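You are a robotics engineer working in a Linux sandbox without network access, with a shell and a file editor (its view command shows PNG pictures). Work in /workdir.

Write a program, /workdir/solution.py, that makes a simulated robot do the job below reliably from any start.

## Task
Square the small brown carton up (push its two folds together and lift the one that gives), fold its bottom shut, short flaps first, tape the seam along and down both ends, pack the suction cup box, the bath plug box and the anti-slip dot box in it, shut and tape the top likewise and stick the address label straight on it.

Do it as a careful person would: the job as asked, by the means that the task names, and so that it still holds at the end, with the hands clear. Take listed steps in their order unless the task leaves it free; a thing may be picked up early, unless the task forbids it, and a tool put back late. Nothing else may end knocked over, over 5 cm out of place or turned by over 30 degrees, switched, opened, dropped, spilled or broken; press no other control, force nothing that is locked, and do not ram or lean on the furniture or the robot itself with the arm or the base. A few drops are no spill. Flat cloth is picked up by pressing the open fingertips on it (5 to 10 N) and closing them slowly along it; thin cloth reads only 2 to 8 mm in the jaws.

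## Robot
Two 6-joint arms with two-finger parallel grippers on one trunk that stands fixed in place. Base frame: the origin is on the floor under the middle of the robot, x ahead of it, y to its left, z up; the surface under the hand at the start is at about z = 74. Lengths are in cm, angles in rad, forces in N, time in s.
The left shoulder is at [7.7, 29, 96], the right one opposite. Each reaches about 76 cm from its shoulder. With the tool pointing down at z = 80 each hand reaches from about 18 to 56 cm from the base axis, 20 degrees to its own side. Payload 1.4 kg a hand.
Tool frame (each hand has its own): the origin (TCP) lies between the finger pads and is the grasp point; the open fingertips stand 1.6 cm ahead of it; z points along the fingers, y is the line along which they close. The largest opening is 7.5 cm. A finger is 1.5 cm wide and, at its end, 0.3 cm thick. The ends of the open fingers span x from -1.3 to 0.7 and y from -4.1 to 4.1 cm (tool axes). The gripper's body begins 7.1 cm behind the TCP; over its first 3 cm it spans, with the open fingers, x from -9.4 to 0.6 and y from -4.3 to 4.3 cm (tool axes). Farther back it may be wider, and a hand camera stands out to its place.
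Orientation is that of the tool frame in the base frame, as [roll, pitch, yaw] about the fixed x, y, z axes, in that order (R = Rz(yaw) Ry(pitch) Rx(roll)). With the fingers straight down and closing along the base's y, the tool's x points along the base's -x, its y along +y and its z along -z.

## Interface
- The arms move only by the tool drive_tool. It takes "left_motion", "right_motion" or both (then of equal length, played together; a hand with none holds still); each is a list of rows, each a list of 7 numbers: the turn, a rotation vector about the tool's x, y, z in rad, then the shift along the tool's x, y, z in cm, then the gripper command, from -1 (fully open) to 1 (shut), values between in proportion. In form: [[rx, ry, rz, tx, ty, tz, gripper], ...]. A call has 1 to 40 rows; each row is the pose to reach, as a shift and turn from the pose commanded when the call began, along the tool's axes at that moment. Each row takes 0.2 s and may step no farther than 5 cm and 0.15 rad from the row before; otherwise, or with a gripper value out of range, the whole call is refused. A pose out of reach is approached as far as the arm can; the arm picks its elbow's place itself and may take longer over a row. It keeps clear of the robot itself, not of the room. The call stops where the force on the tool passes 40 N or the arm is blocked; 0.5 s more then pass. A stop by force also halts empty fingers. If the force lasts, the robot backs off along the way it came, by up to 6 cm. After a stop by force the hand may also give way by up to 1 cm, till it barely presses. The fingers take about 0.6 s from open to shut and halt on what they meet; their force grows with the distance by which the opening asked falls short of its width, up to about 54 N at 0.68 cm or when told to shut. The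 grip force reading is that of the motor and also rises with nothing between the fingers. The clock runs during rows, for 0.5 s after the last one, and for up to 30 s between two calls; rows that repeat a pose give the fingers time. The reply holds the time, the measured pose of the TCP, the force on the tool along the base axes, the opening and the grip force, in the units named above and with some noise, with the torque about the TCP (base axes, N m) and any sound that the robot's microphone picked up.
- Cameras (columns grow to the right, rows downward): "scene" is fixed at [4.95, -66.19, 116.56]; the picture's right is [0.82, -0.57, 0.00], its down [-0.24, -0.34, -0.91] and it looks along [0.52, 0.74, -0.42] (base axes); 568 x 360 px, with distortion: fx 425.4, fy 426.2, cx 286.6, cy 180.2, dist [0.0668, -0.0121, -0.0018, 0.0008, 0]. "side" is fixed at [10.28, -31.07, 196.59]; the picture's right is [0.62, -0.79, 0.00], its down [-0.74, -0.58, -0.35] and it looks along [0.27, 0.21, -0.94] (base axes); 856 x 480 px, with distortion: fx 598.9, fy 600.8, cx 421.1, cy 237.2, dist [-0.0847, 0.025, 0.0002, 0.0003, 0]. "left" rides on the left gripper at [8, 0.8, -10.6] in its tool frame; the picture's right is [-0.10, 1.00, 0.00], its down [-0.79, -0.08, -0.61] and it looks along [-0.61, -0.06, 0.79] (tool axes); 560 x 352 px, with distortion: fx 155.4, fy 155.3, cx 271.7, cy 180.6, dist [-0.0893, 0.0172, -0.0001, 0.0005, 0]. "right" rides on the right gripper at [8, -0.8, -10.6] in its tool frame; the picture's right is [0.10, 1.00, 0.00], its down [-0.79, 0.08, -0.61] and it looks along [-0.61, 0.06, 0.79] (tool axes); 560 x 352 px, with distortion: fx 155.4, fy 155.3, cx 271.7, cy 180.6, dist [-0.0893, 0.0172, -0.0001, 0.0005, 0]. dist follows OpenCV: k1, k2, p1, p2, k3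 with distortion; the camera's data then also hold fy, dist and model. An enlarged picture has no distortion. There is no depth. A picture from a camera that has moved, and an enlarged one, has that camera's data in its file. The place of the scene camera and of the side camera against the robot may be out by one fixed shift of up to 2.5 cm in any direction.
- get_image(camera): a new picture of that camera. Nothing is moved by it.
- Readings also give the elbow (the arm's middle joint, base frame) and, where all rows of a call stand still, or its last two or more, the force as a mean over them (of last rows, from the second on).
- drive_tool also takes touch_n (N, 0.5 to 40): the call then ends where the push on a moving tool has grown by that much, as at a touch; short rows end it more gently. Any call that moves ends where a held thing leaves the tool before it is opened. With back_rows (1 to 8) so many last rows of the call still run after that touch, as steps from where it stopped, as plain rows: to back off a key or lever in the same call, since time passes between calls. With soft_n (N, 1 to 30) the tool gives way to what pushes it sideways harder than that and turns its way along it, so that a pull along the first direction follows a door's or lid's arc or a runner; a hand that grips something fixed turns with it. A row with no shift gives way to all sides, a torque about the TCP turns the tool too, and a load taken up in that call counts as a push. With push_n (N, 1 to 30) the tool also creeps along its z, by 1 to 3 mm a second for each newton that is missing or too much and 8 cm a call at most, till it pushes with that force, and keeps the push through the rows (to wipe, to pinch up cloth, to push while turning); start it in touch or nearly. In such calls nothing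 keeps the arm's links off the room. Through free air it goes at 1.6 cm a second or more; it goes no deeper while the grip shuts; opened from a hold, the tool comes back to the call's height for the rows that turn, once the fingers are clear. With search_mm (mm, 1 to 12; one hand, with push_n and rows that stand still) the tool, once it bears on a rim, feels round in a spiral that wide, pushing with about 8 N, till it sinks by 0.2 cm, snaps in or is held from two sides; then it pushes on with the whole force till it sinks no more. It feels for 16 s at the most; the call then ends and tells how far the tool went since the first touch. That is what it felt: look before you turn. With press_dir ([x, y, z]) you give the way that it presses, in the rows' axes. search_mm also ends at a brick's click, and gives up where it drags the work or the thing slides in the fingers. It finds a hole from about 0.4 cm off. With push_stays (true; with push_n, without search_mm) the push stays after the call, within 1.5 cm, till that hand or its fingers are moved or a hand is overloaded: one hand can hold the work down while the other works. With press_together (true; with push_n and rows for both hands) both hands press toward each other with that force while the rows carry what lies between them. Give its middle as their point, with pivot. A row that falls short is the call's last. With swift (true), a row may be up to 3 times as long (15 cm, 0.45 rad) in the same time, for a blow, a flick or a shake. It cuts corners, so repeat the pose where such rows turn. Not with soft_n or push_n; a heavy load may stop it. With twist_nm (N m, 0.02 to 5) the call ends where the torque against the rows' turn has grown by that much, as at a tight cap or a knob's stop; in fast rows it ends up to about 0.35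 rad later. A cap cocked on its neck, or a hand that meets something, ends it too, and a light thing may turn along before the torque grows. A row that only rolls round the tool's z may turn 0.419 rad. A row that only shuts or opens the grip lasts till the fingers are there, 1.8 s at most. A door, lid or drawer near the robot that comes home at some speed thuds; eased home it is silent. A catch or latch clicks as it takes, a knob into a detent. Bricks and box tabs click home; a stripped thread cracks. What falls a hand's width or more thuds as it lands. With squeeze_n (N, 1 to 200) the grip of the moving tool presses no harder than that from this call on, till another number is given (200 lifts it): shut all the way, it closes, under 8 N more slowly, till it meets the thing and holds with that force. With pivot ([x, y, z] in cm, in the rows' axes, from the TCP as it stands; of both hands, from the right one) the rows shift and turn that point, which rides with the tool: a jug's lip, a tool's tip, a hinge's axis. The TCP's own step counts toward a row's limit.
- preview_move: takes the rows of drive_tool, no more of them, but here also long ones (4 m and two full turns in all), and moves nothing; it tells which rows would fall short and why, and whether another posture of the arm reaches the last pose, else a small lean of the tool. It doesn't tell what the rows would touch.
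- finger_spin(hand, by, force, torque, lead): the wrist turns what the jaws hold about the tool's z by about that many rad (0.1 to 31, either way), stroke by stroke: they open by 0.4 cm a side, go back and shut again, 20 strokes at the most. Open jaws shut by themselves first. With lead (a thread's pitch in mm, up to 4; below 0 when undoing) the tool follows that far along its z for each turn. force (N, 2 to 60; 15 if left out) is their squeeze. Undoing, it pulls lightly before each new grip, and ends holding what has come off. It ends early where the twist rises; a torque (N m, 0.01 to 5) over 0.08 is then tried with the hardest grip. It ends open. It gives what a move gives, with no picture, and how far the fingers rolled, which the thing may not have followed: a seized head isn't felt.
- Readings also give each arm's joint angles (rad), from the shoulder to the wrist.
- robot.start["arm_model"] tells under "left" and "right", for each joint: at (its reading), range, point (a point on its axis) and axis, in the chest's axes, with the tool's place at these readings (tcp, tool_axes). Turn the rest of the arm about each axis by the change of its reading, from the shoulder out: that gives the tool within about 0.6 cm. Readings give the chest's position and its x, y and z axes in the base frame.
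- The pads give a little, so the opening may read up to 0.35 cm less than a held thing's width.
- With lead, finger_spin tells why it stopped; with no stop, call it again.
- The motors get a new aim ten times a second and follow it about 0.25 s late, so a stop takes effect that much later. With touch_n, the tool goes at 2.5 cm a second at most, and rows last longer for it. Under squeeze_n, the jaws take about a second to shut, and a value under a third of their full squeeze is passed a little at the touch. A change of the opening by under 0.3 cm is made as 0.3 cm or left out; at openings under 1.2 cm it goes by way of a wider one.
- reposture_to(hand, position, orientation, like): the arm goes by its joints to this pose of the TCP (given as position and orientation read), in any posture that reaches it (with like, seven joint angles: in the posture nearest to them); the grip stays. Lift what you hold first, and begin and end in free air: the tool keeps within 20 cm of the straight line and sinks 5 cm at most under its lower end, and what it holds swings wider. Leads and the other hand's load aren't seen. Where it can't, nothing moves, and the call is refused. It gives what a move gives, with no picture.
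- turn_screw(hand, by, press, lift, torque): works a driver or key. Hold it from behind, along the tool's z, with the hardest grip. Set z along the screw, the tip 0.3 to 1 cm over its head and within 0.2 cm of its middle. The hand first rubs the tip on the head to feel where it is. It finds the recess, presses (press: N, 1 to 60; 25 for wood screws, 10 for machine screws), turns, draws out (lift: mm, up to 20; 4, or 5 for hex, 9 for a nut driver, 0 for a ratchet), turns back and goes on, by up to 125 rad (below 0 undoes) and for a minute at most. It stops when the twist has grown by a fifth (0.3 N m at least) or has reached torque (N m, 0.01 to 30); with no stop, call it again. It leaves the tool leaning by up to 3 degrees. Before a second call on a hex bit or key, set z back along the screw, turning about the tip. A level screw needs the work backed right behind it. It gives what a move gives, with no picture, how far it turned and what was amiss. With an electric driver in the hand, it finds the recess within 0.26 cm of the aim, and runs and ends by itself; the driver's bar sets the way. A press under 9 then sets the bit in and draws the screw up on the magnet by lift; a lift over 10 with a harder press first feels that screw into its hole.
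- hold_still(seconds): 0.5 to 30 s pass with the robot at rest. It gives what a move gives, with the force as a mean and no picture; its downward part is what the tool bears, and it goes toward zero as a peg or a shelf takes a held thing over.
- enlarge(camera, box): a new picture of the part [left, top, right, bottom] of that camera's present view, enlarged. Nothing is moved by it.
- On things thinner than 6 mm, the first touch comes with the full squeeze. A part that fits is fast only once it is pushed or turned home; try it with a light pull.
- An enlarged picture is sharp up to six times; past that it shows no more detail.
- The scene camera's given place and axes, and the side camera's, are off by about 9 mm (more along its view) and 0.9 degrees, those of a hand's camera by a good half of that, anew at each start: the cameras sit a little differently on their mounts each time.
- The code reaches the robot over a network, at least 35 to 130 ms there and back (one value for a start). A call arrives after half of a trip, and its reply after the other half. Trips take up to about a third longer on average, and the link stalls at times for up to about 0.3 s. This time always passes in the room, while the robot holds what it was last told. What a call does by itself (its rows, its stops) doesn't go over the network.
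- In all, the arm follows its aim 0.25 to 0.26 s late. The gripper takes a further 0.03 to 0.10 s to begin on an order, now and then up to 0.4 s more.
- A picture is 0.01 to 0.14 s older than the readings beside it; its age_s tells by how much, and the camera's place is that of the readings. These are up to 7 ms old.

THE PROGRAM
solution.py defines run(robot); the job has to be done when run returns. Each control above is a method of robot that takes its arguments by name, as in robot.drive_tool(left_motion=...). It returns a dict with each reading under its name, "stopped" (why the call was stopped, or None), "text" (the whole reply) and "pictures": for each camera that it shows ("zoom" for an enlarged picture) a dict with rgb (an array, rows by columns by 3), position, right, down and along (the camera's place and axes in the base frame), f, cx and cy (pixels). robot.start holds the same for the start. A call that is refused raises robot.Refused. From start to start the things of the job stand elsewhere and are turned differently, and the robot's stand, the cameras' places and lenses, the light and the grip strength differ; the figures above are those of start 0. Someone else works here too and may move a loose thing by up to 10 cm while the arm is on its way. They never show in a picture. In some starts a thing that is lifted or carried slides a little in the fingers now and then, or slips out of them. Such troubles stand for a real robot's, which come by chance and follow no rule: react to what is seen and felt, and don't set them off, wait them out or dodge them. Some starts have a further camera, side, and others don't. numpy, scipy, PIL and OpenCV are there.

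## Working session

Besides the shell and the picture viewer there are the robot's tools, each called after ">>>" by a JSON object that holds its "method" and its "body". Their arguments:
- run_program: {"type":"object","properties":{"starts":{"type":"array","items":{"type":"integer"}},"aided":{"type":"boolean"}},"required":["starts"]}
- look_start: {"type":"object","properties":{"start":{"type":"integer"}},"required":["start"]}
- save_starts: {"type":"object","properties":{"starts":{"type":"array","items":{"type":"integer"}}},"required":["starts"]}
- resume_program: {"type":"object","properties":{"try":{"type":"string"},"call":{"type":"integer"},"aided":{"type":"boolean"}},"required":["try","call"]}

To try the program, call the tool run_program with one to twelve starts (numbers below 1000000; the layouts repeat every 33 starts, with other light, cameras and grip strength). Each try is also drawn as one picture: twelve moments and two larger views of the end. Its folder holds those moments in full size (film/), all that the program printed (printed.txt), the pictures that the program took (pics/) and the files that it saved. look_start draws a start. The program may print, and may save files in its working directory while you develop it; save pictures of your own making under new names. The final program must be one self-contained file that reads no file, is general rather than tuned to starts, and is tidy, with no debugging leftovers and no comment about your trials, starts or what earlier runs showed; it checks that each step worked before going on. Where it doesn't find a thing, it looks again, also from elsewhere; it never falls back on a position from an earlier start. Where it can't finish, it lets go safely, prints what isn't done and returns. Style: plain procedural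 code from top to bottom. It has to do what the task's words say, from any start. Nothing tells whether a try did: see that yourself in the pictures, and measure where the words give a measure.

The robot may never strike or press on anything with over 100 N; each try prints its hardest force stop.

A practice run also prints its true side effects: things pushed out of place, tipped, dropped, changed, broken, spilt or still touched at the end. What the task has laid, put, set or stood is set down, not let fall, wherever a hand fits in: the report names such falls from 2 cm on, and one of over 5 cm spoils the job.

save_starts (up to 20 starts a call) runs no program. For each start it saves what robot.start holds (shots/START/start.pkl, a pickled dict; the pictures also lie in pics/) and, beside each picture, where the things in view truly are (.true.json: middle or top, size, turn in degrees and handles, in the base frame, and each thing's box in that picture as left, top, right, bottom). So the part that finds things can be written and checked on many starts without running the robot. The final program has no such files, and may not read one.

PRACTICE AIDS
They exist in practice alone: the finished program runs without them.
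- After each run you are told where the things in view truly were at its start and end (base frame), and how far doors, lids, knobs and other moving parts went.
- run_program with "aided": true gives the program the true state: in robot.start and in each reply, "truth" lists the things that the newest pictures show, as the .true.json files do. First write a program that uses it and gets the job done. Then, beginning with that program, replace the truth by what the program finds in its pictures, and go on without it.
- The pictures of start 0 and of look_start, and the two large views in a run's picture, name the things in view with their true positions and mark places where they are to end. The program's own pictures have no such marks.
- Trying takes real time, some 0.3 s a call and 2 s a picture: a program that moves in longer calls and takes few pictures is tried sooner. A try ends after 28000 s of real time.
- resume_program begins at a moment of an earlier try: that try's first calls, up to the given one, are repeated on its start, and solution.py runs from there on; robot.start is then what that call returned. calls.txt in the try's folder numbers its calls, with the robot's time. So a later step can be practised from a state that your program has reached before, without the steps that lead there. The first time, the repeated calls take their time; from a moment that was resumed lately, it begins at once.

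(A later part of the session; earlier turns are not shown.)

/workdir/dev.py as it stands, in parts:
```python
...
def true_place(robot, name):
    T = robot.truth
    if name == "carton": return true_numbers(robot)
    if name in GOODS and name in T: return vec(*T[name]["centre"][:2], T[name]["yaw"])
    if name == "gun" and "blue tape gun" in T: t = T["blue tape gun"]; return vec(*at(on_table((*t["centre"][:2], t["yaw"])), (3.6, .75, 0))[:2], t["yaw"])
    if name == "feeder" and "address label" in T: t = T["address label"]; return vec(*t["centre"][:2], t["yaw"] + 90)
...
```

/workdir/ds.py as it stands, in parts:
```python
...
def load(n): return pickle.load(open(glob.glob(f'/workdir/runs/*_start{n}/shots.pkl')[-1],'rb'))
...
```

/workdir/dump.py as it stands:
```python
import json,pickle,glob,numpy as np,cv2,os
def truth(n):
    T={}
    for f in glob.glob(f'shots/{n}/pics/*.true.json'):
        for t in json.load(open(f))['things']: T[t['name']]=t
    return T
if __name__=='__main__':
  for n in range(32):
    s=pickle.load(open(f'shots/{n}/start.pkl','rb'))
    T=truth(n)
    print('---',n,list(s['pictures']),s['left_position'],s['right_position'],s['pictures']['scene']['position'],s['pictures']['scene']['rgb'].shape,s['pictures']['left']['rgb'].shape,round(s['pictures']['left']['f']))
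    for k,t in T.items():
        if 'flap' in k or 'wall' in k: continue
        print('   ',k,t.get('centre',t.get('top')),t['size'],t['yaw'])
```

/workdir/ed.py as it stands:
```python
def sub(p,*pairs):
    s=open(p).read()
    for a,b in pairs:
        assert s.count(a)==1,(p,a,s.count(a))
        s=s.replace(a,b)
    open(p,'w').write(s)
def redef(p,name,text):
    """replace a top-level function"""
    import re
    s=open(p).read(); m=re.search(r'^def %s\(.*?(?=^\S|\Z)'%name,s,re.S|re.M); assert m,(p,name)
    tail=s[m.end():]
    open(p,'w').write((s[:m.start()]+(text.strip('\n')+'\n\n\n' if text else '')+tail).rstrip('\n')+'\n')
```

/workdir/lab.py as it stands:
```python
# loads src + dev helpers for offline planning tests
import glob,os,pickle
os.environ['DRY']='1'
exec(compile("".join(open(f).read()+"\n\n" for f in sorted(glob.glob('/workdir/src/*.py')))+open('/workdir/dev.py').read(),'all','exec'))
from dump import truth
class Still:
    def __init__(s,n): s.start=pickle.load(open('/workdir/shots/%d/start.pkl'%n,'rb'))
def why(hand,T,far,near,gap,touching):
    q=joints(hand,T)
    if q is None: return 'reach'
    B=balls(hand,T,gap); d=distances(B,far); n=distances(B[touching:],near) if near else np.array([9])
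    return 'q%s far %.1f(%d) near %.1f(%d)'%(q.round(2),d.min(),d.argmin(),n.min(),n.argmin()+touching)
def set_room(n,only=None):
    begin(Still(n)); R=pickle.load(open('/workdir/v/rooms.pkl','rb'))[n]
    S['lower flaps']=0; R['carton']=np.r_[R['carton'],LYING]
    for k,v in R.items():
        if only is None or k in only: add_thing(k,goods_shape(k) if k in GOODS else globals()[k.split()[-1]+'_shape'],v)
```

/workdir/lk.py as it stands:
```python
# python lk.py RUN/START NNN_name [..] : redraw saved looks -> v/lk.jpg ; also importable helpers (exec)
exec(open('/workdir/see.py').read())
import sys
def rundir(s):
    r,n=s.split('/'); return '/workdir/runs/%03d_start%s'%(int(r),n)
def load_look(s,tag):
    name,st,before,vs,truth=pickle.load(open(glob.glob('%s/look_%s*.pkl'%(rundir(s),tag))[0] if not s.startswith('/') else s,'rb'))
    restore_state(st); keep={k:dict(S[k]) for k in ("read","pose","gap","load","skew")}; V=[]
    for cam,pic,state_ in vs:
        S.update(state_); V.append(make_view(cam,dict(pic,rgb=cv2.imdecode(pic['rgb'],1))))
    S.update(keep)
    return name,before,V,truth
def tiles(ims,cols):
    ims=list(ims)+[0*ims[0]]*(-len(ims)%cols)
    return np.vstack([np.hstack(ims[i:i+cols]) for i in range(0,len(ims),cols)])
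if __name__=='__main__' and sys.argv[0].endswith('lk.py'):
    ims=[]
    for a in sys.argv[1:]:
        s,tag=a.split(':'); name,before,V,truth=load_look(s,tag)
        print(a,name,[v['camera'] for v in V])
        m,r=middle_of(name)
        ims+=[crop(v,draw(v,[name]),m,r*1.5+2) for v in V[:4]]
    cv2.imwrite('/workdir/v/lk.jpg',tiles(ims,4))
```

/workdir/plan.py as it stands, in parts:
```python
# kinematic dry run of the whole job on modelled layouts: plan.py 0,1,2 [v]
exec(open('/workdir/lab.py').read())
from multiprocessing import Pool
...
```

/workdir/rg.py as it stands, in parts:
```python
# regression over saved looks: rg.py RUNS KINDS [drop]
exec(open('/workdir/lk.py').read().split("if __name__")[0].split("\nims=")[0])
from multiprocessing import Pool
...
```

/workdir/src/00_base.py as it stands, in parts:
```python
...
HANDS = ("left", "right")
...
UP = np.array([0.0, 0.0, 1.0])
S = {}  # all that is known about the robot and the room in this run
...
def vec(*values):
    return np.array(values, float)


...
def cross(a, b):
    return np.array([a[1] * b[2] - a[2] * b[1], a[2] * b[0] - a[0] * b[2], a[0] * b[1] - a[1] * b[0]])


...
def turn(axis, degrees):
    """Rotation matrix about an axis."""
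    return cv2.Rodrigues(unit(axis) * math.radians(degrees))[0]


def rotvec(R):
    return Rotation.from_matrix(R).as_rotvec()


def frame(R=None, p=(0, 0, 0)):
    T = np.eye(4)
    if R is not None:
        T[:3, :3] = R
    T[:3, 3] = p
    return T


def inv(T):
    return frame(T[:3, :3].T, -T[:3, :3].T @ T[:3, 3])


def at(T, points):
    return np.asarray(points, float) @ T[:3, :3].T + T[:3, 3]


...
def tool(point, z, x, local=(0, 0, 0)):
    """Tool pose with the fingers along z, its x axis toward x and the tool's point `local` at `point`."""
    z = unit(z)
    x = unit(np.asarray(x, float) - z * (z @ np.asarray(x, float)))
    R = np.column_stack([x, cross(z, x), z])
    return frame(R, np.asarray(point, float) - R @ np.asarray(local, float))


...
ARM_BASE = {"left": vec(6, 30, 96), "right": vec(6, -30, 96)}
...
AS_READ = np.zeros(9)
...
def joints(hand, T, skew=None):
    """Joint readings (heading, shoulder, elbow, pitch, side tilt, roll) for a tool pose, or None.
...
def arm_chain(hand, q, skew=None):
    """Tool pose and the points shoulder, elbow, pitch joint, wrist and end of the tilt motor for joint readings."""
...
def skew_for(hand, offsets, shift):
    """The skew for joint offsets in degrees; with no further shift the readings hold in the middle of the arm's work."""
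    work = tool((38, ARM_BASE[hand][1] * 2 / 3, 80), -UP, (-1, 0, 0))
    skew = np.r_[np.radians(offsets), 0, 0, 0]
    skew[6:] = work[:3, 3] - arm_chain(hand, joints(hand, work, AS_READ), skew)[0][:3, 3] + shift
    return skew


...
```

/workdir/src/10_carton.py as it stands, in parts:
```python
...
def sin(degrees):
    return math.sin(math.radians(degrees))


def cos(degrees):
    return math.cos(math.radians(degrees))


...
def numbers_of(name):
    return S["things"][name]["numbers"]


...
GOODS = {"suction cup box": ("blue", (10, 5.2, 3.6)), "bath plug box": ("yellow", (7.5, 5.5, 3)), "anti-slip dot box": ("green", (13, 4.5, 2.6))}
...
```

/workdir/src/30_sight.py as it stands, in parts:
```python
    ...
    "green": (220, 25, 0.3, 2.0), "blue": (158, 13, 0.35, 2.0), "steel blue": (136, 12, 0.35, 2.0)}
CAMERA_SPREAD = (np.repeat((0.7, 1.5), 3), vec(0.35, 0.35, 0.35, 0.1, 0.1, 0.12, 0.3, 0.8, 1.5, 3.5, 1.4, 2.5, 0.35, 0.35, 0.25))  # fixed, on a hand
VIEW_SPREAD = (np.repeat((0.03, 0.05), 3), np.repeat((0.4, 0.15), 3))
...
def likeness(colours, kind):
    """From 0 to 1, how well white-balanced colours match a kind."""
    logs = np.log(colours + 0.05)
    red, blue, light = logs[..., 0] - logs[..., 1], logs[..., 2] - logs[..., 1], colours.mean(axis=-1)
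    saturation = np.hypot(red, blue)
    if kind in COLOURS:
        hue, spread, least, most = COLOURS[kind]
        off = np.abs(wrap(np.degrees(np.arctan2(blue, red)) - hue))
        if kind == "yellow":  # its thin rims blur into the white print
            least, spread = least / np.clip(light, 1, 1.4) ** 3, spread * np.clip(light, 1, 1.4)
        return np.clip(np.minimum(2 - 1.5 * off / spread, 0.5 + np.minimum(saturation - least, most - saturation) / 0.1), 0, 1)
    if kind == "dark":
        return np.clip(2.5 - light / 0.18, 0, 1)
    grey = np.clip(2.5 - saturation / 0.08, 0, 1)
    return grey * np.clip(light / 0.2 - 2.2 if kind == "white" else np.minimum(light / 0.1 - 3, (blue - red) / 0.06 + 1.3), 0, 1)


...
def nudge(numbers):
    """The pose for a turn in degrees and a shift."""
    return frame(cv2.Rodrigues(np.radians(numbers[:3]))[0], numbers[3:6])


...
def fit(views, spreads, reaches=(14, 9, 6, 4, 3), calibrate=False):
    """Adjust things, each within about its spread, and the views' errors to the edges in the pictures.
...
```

```bash
cd /workdir && export OMP_NUM_THREADS=1; cat > k18.py <<'E'
# true poses of the hand cameras from looks with the things at their true places -> v/camposes_RUN.pkl
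exec(open('/workdir/lk.py').read())
from multiprocessing import Pool
class R: pass
VIEW_SPREAD=(VIEW_SPREAD[0],np.repeat((4.,2.),3))
_inv=np.linalg.inv; LAST={}
def spy(M): LAST['N']=M; return _inv(M)
np.linalg.inv=spy
def one(f):
    name,before,V,truth=load_look('/workdir/'+f,''); r=R(); r.truth=truth; names=[]
    if name=='in hand': return []
    for k in list(S['things']):
        t=true_place(r,k) if k in GOODS or k in('carton','gun') else None
        if t is not None and not (k in GOODS and abs(truth[k]['centre'][2]-74-GOODS[k][1][2]/2)>.15): S['things'][k]['numbers']=t; names.append(k)
    out=[]
    for v in V:
        if v['camera'] in HANDS and names:
            fit([v],{k:0*numbers_of(k) for k in names},(20,14,9,6,4,3,3))
            n=sum(S['things'][k]['count'] for k in names); s=sum(S['things'][k]['count']*S['things'][k]['share'] for k in names)/max(n,1)
            if n>25 and s>.6: out.append(dict(f=f,hand=v['camera'],q=v['joints'],T=v['T'],mount=v['mount']@frame(None,S['cameras'][v['camera']]['seat']),N=LAST['N'][-6:,-6:],n=n,s=s,cam=S['cameras'][v['camera']]['numbers'],load=v['camera'] in S['held']))
    return out
if __name__=='__main__':
  for s in sys.argv[1:]:
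    fs=sorted(f[9:] for f in glob.glob(rundir(s)+'/look_*.pkl'))
    with Pool(2) as p: res=[o for l in p.map(one,fs) for o in l]
    res=list({(o['hand'],tuple(o['q'].round(2))):o for o in res}.values())
    pickle.dump(res,open('/workdir/v/camposes_%s.pkl'%s.split('/')[1],'wb')); print(s,len(res))
E
time python k18.py 70/146 71/179 71/173 71/169 71/171
```

```text
70/146 64
71/179 82
71/173 93
71/169 85
71/171 87
real	1m30.969s
user	2m52.774s
sys	0m4.100s
```

```bash
cd /workdir && export OMP_NUM_THREADS=1; cat > k19.py <<'E'
exec(open('/workdir/lab.py').read())
def chain(model,hand,q,x):
    off=x[6:12]
    if model=='M1': return arm_chain(hand,q,skew_for(hand,off,x[12:15]))[0]
    if model=='joints': return arm_chain(hand,q,np.r_[np.radians(off),x[12:15]])[0]
    if model=='M2':
        sk=skew_for(hand,off,0*UP); work=tool((38,ARM_BASE[hand][1]*2/3,80),-UP,(-1,0,0)); h=joints(hand,work,AS_READ)[0]
        sk[6:]=turn(UP,np.degrees(q[0]-h))@sk[6:]+x[12:15]; return arm_chain(hand,q,sk)[0]
    if model=='M3':
        T=arm_chain(hand,q,np.r_[np.radians(off),0,0,0])[0]; T[:3,3]=arm_chain(hand,q,AS_READ)[0][:3,3]+x[12:15]; return T
def resid(x,model,D,prior):
    r=[]
    for o in D:
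        E=inv(o['T'])@chain(model,o['hand'],o['q'],x)@o['mount']@nudge(x)
        r.append(o['W']@np.r_[np.degrees(rotvec(E[:3,:3])),E[:3,3]])
    return np.r_[np.concatenate(r),x/prior]
if __name__=='__main__':
  for s in sys.argv[1:]:
    A=pickle.load(open('/workdir/v/camposes_%s.pkl'%s,'rb'))
    for o in A: o['W']=np.linalg.cholesky(np.linalg.inv(np.linalg.inv(o['N'])+np.diag(np.repeat((.3,.12),3)**2))).T
    for hand in HANDS:
        D=[o for o in A if o['hand']==hand and not o['load']]
        for model in ('M1','joints','M2','M3'):
            prior=vec(.5,.5,.5,.2,.2,.2,5,15,15,15,5,5,1,1,1)
            f=least_squares(resid,np.zeros(15),args=(model,D,prior),loss='soft_l1')
            print(s,hand[0],len(D),'%6s cost %.1f'%(model,f.cost/len(D)),f.x[6:].round(1))
E
python k19.py 146 179 173 169
```

```text
146 l 30     M1 cost 1.7 [-0.2  0.  -0.3  2.4  0.4  3.   0.1  0.3 -0.2]
146 l 30 joints cost 1.7 [-0.2  0.1 -0.3  2.3  0.4  3.   0.8 -0.1 -0.4]
146 l 30     M2 cost 2.3 [ 0.2  0.1 -1.2  3.1  0.4  3.3  0.4  0.4 -0. ]
146 l 30     M3 cost 2.9 [ 0.2  0.7  0.7  0.7  0.2  3.6  0.4  0.1 -0.2]
146 r 34     M1 cost 4.4 [-0.3  0.1  2.5  7.8  2.2 -2.1 -1.4 -1.4  0.2]
146 r 34 joints cost 4.4 [-0.3  0.1  2.5  7.7  2.2 -2.1  3.4 -0.4  0. ]
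146 r 34     M2 cost 13.9 [ 1.5  0.3 -5.5 14.   1.4  0.2  0.9  1.1 -0.2]
146 r 34     M3 cost 15.8 [-1.5  3.6  3.6  3.6  1.7 -3.7  0.5  1.  -0.6]
179 l 47     M1 cost 1.3 [-0.1 -0.  -0.1  2.1  0.5  3.2  0.   0.4 -0.1]
179 l 47 joints cost 1.3 [-0.1 -0.  -0.1  2.1  0.5  3.2  0.7 -0.2 -0.3]
179 l 47     M2 cost 1.8 [ 0.1  0.1 -0.8  2.5  0.4  2.9  0.2  0.4 -0.1]
179 l 47     M3 cost 2.4 [ 0.2  0.6  0.6  0.6  0.3  3.6  0.2  0.1 -0.4]
179 r 35     M1 cost 5.0 [ 0.3 -0.2  2.   8.6  2.  -0.9 -1.6 -1.5  0.3]
179 r 35 joints cost 5.1 [ 0.3 -0.2  2.   8.6  2.  -0.9  3.3 -0.9 -0.3]
179 r 35     M2 cost 16.9 [-1.   0.2 -4.7 15.1  2.  -1.3  0.1 -0.4  1.1]
179 r 35     M3 cost 18.4 [-2.7  3.9  3.9  3.9  3.  -3.4 -0.2 -0.7  0.3]
173 l 44     M1 cost 2.6 [-0.   0.8 -0.1  3.9 -0.4  1.  -0.1  0.7 -0.1]
173 l 44 joints cost 2.6 [ 0.   0.8 -0.1  3.9 -0.4  1.   1.6  0.3 -0.1]
173 l 44     M2 cost 5.3 [ 0.6  2.2 -2.8  5.1 -0.3  1.4  0.2  1.1  0.1]
173 l 44     M3 cost 6.2 [ 1.   1.6  1.6  1.6 -0.6  2.1  0.6  0.9 -0.6]
173 r 46     M1 cost 1.9 [ 0.1  0.  -0.5  1.8 -0.2  2.4  0.1 -0.1 -0.1]
173 r 46 joints cost 1.9 [ 0.1  0.  -0.5  1.8 -0.2  2.4  0.6 -0.2 -0.3]
173 r 46     M2 cost 2.3 [-0.3  0.1 -1.5  2.7 -0.2  2.1  0.3  0.  -0. ]
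173 r 46     M3 cost 2.8 [-0.3  0.5  0.5  0.5 -0.3  2.1  0.1 -0.2 -0.1]
169 l 43     M1 cost 2.2 [ 0.3 -0.1  0.1 -3.8 -1.6  1.9 -0.1 -0.3 -0.2]
169 l 43 joints cost 2.2 [ 0.3 -0.1  0.1 -3.8 -1.6  1.9 -1.5  0.3 -0. ]
169 l 43     M2 cost 4.1 [ 0.2  0.   0.7 -4.7 -1.7  2.7 -0.5 -0.4 -0.3]
169 l 43     M3 cost 4.5 [ 0.3 -1.4 -1.4 -1.4 -1.6  1.8 -0.7 -0.5  0.1]
169 r 39     M1 cost 1.5 [-0.3  0.1 -0.3 -1.9  0.9  0.6 -0.1  0.2 -0.1]
169 r 39 joints cost 1.5 [-0.3  0.  -0.3 -1.9  0.9  0.6 -1.  -0.2 -0.1]
169 r 39     M2 cost 2.1 [-0.3  0.6 -0.6 -2.3  0.7 -0.2 -0.1  0.1 -0.3]
169 r 39     M3 cost 2.9 [-0.3 -0.7 -0.7 -0.7  0.7  0.6 -0.2  0.1  0.2]
```

```bash
cd /workdir && export OMP_NUM_THREADS=1; python k18.py 70/135 70/142 70/145 70/147 70/149 71/172 71/177 71/183 >/dev/null; cat > k20.py <<'E'
exec(open('/workdir/k19.py').read().split("if __name__")[0])
rows=[]
for ss in (('146','179'),('173',),('169',),('171',),('135',),('142',),('145',),('147',),('149',),('172',),('177',),('183',)):
  for s in ss:
    A=pickle.load(open('/workdir/v/camposes_%s.pkl'%s,'rb'))
    for o in A: o['W']=np.linalg.cholesky(np.linalg.inv(np.linalg.inv(o['N'])+np.diag(np.repeat((.3,.12),3)**2))).T
    for hand in HANDS:
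        D=[o for o in A if o['hand']==hand and not o['load']]
        f=least_squares(resid,np.zeros(15),args=('joints',D,vec(.5,.5,.5,.2,.2,.2,.3,.8,1.5,15,5,5,3,3,3)),loss='soft_l1')
        rows.append((s,hand,f.x[6:12],f.x[12:],f.cost/len(D)))
pickle.dump(rows,open('/workdir/v/offs.pkl','wb'))
def pred(hand,off,p,spread):
    out=[]
    for h in (-spread,spread):
        w=tool((6+p[0]*cos(p[1]+h),ARM_BASE[hand][1]-np.sign(ARM_BASE[hand][1])*p[0]*sin(p[1]+h),80),(sin(p[2]),0,-cos(p[2])),(-1,0,0))
        out.append(w[:3,3]-arm_chain(hand,joints(hand,w,AS_READ),np.r_[np.radians(off),0,0,0])[0][:3,3])
    return np.mean(out,0)+p[4:7]
r=lambda p:np.concatenate([pred(h,o,p,p[3])-b for _,h,o,b,_ in rows])
f=least_squares(r,vec(33,5,0,20,0,0,0),loss='soft_l1',f_scale=.2); print(f.x,f.fun.reshape(-1,3).std(0))
for (s,h,o,b,c),e,e0 in zip(rows,f.fun.reshape(-1,3),r(vec(33.5,17.3,0,0,0,0,0)).reshape(-1,3)): print(s,h[0],o.round(1),b.round(1),'%.1f'%c,e.round(1),e0.round(1))
E
python k20.py
```

```text
Traceback (most recent call last):
  File "/workdir/k20.py", line 19, in <module>
    f=least_squares(r,vec(33,5,0,20,0,0,0),loss='soft_l1',f_scale=.2); print(f.x,f.fun.reshape(-1,3).std(0))
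  File "/workdir/k20.py", line 18, in <lambda>
    r=lambda p:np.concatenate([pred(h,o,p,p[3])-b for _,h,o,b,_ in rows])
                               ~~~~^^^^^^^^^^^^
  File "/workdir/k20.py", line 16, in pred
    out.append(w[:3,3]-arm_chain(hand,joints(hand,w,AS_READ),np.r_[np.radians(off),0,0,0])[0][:3,3])
                       ~~~~~~~~~^^^^^^^^^^^^^^^^^^^^^^^^^^^^^^^^^^^^^^^^^^^^^^^^^^^^^^^^^^
  File "all", line 144, in arm_chain
TypeError: unsupported operand type(s) for +: 'NoneType' and 'float'
```

```bash
cd /workdir && export OMP_NUM_THREADS=1; cat > k21.py <<'E'
exec(open('/workdir/k19.py').read().split("if __name__")[0])
rows=pickle.load(open('/workdir/v/offs.pkl','rb'))
def pred(hand,off,q):
    q=vec(*q)*(vec(1,1,1,1,1,1) if hand=='right' else vec(-1,1,1,1,-1,-1))
    return arm_chain(hand,q,AS_READ)[0][:3,3]-arm_chain(hand,q,np.r_[np.radians(off),0,0,0])[0][:3,3]
q0=joints('right',tool((38,-20,80),-UP,(-1,0,0)),AS_READ)
r=lambda q:np.concatenate([pred(h,o,q)-b for _,h,o,b,_ in rows])
f=least_squares(r,q0,loss='soft_l1',f_scale=.2); print(q0,f.x,f.fun.reshape(-1,3).std(0),r(q0).reshape(-1,3).std(0))
for (s,h,o,b,c),e,e0 in zip(rows,f.fun.reshape(-1,3),r(q0).reshape(-1,3)): print(s,h[0],o.round(1),b.round(1),'%.1f'%c,e.round(1),e0.round(1))
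for h in HANDS:
    O=np.array([np.r_[o[1:4].sum(),o[4],o[5],1] for _,hh,o,b,_ in rows if hh==h]); Bb=np.array([b for _,hh,o,b,_ in rows if hh==h]); X=np.linalg.lstsq(O,Bb,rcond=None)[0]; print(h,X.T,(O@X-Bb).std(0))
E
python k21.py
```

```text
[0.27 0.59 1.8  0.75 0.   0.27] [-0.04  0.29  1.17  1.67  0.04 -0.09] [0.23 0.08 0.08] [0.4  0.48 0.12]
146 l [-0.2  0.  -0.3  2.3  0.4  3.1] [ 0.8 -0.1 -0.4] 1.7 [ 0.  -0.1  0.2] [-0.1 -0.3  0.2]
146 r [-0.2  0.1  2.5  7.8  2.2 -2.1] [ 3.4 -0.4 -0. ] 4.4 [ 0.4 -0.1 -0. ] [ 1.4  1.4 -0.2]
179 l [-0.1 -0.  -0.1  2.1  0.5  3.2] [ 0.7 -0.2 -0.3] 1.3 [ 0.1 -0.1  0.1] [-0.  -0.4  0.1]
179 r [ 0.3 -0.2  1.9  8.7  2.1 -0.9] [ 3.2 -0.8 -0.4] 5.0 [ 0.9  0.  -0.1] [ 1.6  1.5 -0.3]
173 l [-0.   0.7 -0.1  3.9 -0.4  1. ] [ 1.7  0.3 -0.1] 2.6 [-0.2 -0.2  0.1] [ 0.1 -0.7  0.1]
173 r [ 0.1  0.  -0.5  1.8 -0.2  2.4] [ 0.6 -0.2 -0.3] 1.9 [0.1 0.  0.1] [-0.1  0.1  0.1]
169 l [ 0.3 -0.1  0.1 -3.8 -1.6  1.9] [-1.5  0.3 -0. ] 2.2 [-0.1 -0.2  0.2] [0.1 0.3 0.2]
169 r [-0.2  0.  -0.3 -1.9  0.9  0.7] [-1.  -0.2 -0.1] 1.5 [0.1 0.1 0.1] [ 0.1 -0.2  0.1]
171 l [ 0.2  0.2 -0.  -2.  -1.3 -4.2] [-0.7  0.6  0.1] 1.6 [-0.2 -0.   0.2] [-0.   0.2  0.2]
171 r [-0.   0.   0.4  0.8 -0.  -1.3] [0.5 0.  0.1] 2.2 [-0.1  0.   0. ] [0.1 0.2 0. ]
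135 l [ 0.3  0.4 -0.3 -2.  -1.   0.6] [-0.9  0.2  0.1] 1.4 [-0.1 -0.2  0.1] [0.  0.1 0.1]
135 r [ 0.3  0.1  0.2  1.8 -1.2 -2.8] [ 0.8  0.4 -0.1] 2.1 [-0.1  0.   0.1] [-0.   0.3  0.1]
142 l [ 0.3 -0.1 -0.   3.3 -1.  -0.7] [ 1.4  0.2 -0.5] 1.9 [0.  0.  0.1] [-0.  -0.4  0.1]
142 r [ 0.6 -0.1 -0.   1.6 -1.7  2.1] [ 0.6  0.  -0.3] 1.7 [0.1 0.  0.1] [-0.1  0.2  0.1]
145 l [ 0.3  0.3  0.1 -1.  -0.8 -1.2] [-0.4  0.3  0. ] 1.9 [-0.1 -0.1  0.2] [ 0.1 -0.   0.2]
145 r [ 0.3 -0.2  0.7  1.1 -1.6 -0.8] [ 0.8  0.3 -0. ] 1.6 [-0.1  0.   0.1] [0.  0.3 0.1]
147 l [ 0.5 -0.   1.1  2.  -0.4 -0.2] [ 1.4 -0.2 -0. ] 2.9 [-0.2  0.1  0.2] [ 0.1 -0.4  0.1]
147 r [-0.2 -0.1 -0.3  0.6  1.  -1.3] [ 0.1 -0.1 -0.2] 1.6 [ 0.1 -0.   0.1] [-0.  0.  0.]
149 l [-0.2  0.1  0.2  1.4  1.7  3.2] [ 0.6 -0.4 -0.1] 2.3 [ 0.1 -0.2  0.1] [ 0.1 -0.4  0.1]
149 r [-0.  -0.1  0.3 -1.5  0.7  0.5] [-0.4 -0.2 -0.1] 2.1 [-0.1 -0.   0.3] [ 0.  -0.2  0.2]
172 l [-0.4  0.   0.5 -2.6  1.9  4.2] [-0.8 -0.6  0.3] 2.1 [-0.2 -0.   0.1] [0.  0.2 0.1]
172 r [ 0.6  0.  -0.   0.7 -2.   2.7] [ 0.2  0.1 -0.2] 1.8 [ 0.1 -0.   0.1] [-0.   0.   0.2]
177 l [ 0.5 -0.1  0.4  2.6 -0.3 -0.1] [ 1.2 -0.1 -0.1] 1.8 [ 0. -0. -0.] [ 0.  -0.5 -0. ]
177 r [-0.3 -0.2  0.1 -0.6  1.  -2.1] [-0.2  0.  -0.1] 1.4 [-0.  -0.   0.1] [-0.  -0.1  0.1]
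183 l [ 0.1  0.2  0.1 -3.4 -1.4 -2.7] [-1.3  0.6  0.1] 2.2 [-0.2 -0.1  0.2] [0.  0.3 0.2]
183 r [ 0.1 -0.   1.1 -2.7 -0.4 -3.9] [-0.5  0.3  0.6] 2.4 [-0.3  0.1 -0. ] [ 0.1 -0.1 -0.1]
left [[ 0.4  -0.   -0.01 -0.02]
 [-0.01 -0.22 -0.04  0.02]
 [-0.06  0.11 -0.04  0.01]] [0.09 0.12 0.14]
right [[ 0.34 -0.08 -0.02  0.  ]
 [-0.03 -0.18 -0.09 -0.05]
 [-0.02 -0.03 -0.08 -0.1 ]] [0.09 0.07 0.15]
```

```bash
cd /workdir && export OMP_NUM_THREADS=1; cat > k22.py <<'E'
exec(open('/workdir/k19.py').read().split("if __name__")[0])
def feats(hand,q):
    T,P=arm_chain(hand,q,AS_READ); out=vec(math.cos(q[0]),math.sin(q[0]),0); side=cross(UP,out)
    com=at(T,(-3.5,0,-11)); tq=(com-P[2])@out/12
    return dict(q3=q[3],sag=tq,play=np.tanh(tq/.1),q2=q[2]-1.5,q1=q[1]-.6,reach=(com-P[0])@out/40-1,q4=q[4],q5=q[5],q0=q[0],tilt=np.tanh((com-P[3])@side))
TERM=None
def chain(model,hand,q,x):
    off=x[6:12].copy()
    for (j,k),a in zip(model,x[15:]): off[j]+=a*FE[hand,tuple(q)][k]
    return arm_chain(hand,q,np.r_[np.radians(off),x[12:15]])[0]
FE={}
for s,hand in (('146','right'),('179','right'),('173','left'),('147','left'),('183','right'),('169','left')):
    A=pickle.load(open('/workdir/v/camposes_%s.pkl'%s,'rb'))
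    for o in A: o['W']=np.linalg.cholesky(np.linalg.inv(np.linalg.inv(o['N'])+np.diag(np.repeat((.3,.12),3)**2))).T; FE[o['hand'],tuple(o['q'])]=feats(o['hand'],o['q'])
    D=[o for o in A if o['hand']==hand and not o['load']]; res=[]
    for model in [[]]+[[t] for t in ((3,'q3'),(3,'sag'),(3,'play'),(2,'q2'),(1,'q1'),(1,'reach'),(4,'q4'),(4,'tilt'),(5,'q5'),(0,'q0'))]:
        f=least_squares(resid,np.zeros(15+len(model)),args=(model,D,np.r_[.5,.5,.5,.2,.2,.2,.3,.8,1.5,15,5,5,3,3,3,[5]*len(model)]),loss='soft_l1',max_nfev=25)
        res.append((f.cost/len(D),model,f.x[6:]))
    print(s,hand,'%.1f'%res[0][0]); [print('   %.1f'%c,m,x.round(1)) for c,m,x in sorted(res,key=lambda r:r[0])[:3]]
E
time python k22.py
```

```text
146 right 4.4
   4.1 [(3, 'sag')] [-0.3  0.2  2.7  7.2  2.3 -2.1  3.4 -0.5  0.3  1.4]
   4.1 [(3, 'play')] [-0.2  0.1  2.6  7.4  2.3 -2.   3.4 -0.5  0.1  0.5]
   4.1 [(3, 'q3')] [-0.3 -0.   1.7  9.7  2.2 -2.2  3.4 -0.4 -0.2 -1.1]
179 right 5.0
   4.5 [(2, 'q2')] [ 0.4 -0.9  3.3  7.9  2.1 -0.9  3.4 -0.8 -0.3 -1. ]
   4.7 [(3, 'play')] [ 0.4 -0.2  2.2  8.1  2.  -0.7  3.3 -0.9 -0.1  0.7]
   4.8 [(3, 'sag')] [ 0.4 -0.1  2.3  7.9  2.  -0.8  3.2 -0.9  0.   1.4]
173 left 2.6
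   2.4 [(3, 'play')] [-0.   0.9 -0.2  3.7 -0.3  1.   1.6  0.3  0.1  0.4]
   2.5 [(3, 'sag')] [ 0.   0.8 -0.1  3.7 -0.4  1.1  1.6  0.2  0.1  0.8]
   2.5 [(2, 'q2')] [ 0.   0.4  0.5  3.7 -0.4  1.1  1.7  0.2 -0.1 -0.5]
147 left 2.9
   2.7 [(3, 'play')] [ 0.6  0.1  1.1  1.8 -0.3 -0.2  1.3 -0.2  0.1  0.3]
   2.8 [(3, 'sag')] [ 0.6  0.1  1.1  1.7 -0.3 -0.2  1.3 -0.2  0.2  0.8]
   2.8 [(1, 'reach')] [ 0.6 -0.3  1.2  2.2 -0.5 -0.2  1.4 -0.2 -0.1  1.1]
183 right 2.4
   2.4 [(3, 'sag')] [ 0.   0.   0.9 -2.7 -0.4 -4.  -0.6  0.4  0.6  0.5]
   2.4 [(3, 'play')] [ 0.  -0.   0.9 -2.7 -0.4 -4.  -0.6  0.3  0.6  0.1]
   2.4 [(1, 'reach')] [ 0.1 -0.1  1.1 -2.6 -0.4 -3.9 -0.5  0.3  0.5  0.4]
169 left 2.2
   1.9 [(1, 'reach')] [ 0.3 -0.8  0.5 -3.6 -1.7  1.9 -1.4  0.2 -0.3  1.4]
   2.0 [(1, 'q1')] [ 0.3 -0.7  0.4 -3.6 -1.7  1.9 -1.4  0.2 -0.3  0.7]
   2.1 [(3, 'sag')] [ 0.3 -0.  -0.  -3.9 -1.7  1.9 -1.6  0.3  0.   0.6]
real	0m41.686s
user	0m41.546s
sys	0m0.067s
```

```bash
cd /workdir && export OMP_NUM_THREADS=1; python - <<'E'
from ed import *
sub('src/30_sight.py',('''        if kind == "yellow":  # its thin rims blur into the white print
            least, spread = least / np.clip(light, 1, 1.4) ** 3, spread * np.clip(light, 1, 1.4)
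''','''        if kind in PALER_FROM:
            pale = np.clip(light / PALER_FROM[kind], 1, 1.4)
            least, spread = max(least / 3, 0.13) + (least - max(least / 3, 0.13)) * (1.4 - pale) / 0.4, spread * pale
'''),('''CAMERA_SPREAD =''','''PALER_FROM = {"yellow": 0.9, "green": 0.75, "blue": 0.75}  # above this lightness a box's thin rim is blurred with its white print
CAMERA_SPREAD ='''))
E
python rg.py 70,71 bath,suct,anti drop
```

```text
294 looks, well seen 218 median err 0.25 p90 0.53 share p10 0.64 p50 0.84
070/147:031_suct [-0.2 -0.5 -0.4] s0.43 n46 d0.27 
070/148:243_suct [-0.7 -1.4 -1. ] s0.36 n22 d0.56 
070/149:241_suct [-0.2 -0.3 -1.4] s0.42 n26 d0.42 
070/149:266_suct [ 0.   0.6 -0.7] s0.45 n51 d0.24 
070/139:420_anti [-13.1 -13.1  89.7] s0.00 n30 d2.00 
070/149:365_anti [-0.1 -0.1 -0.2] s0.49 n51 d0.20 
071/179:286_bath [2.  1.  2.3] s0.74 n27 d0.21 WRONG
071/179:302_bath [2.  1.  1.2] s0.77 n26 d0.22 WRONG
071/179:318_bath [2.1 1.  1. ] s0.71 n28 d0.21 WRONG
071/179:334_bath [2.  1.  1.4] s0.71 n28 d0.21 WRONG
071/183:282_suct [1.3 7.  2. ] s0.42 n24 d0.50 
```

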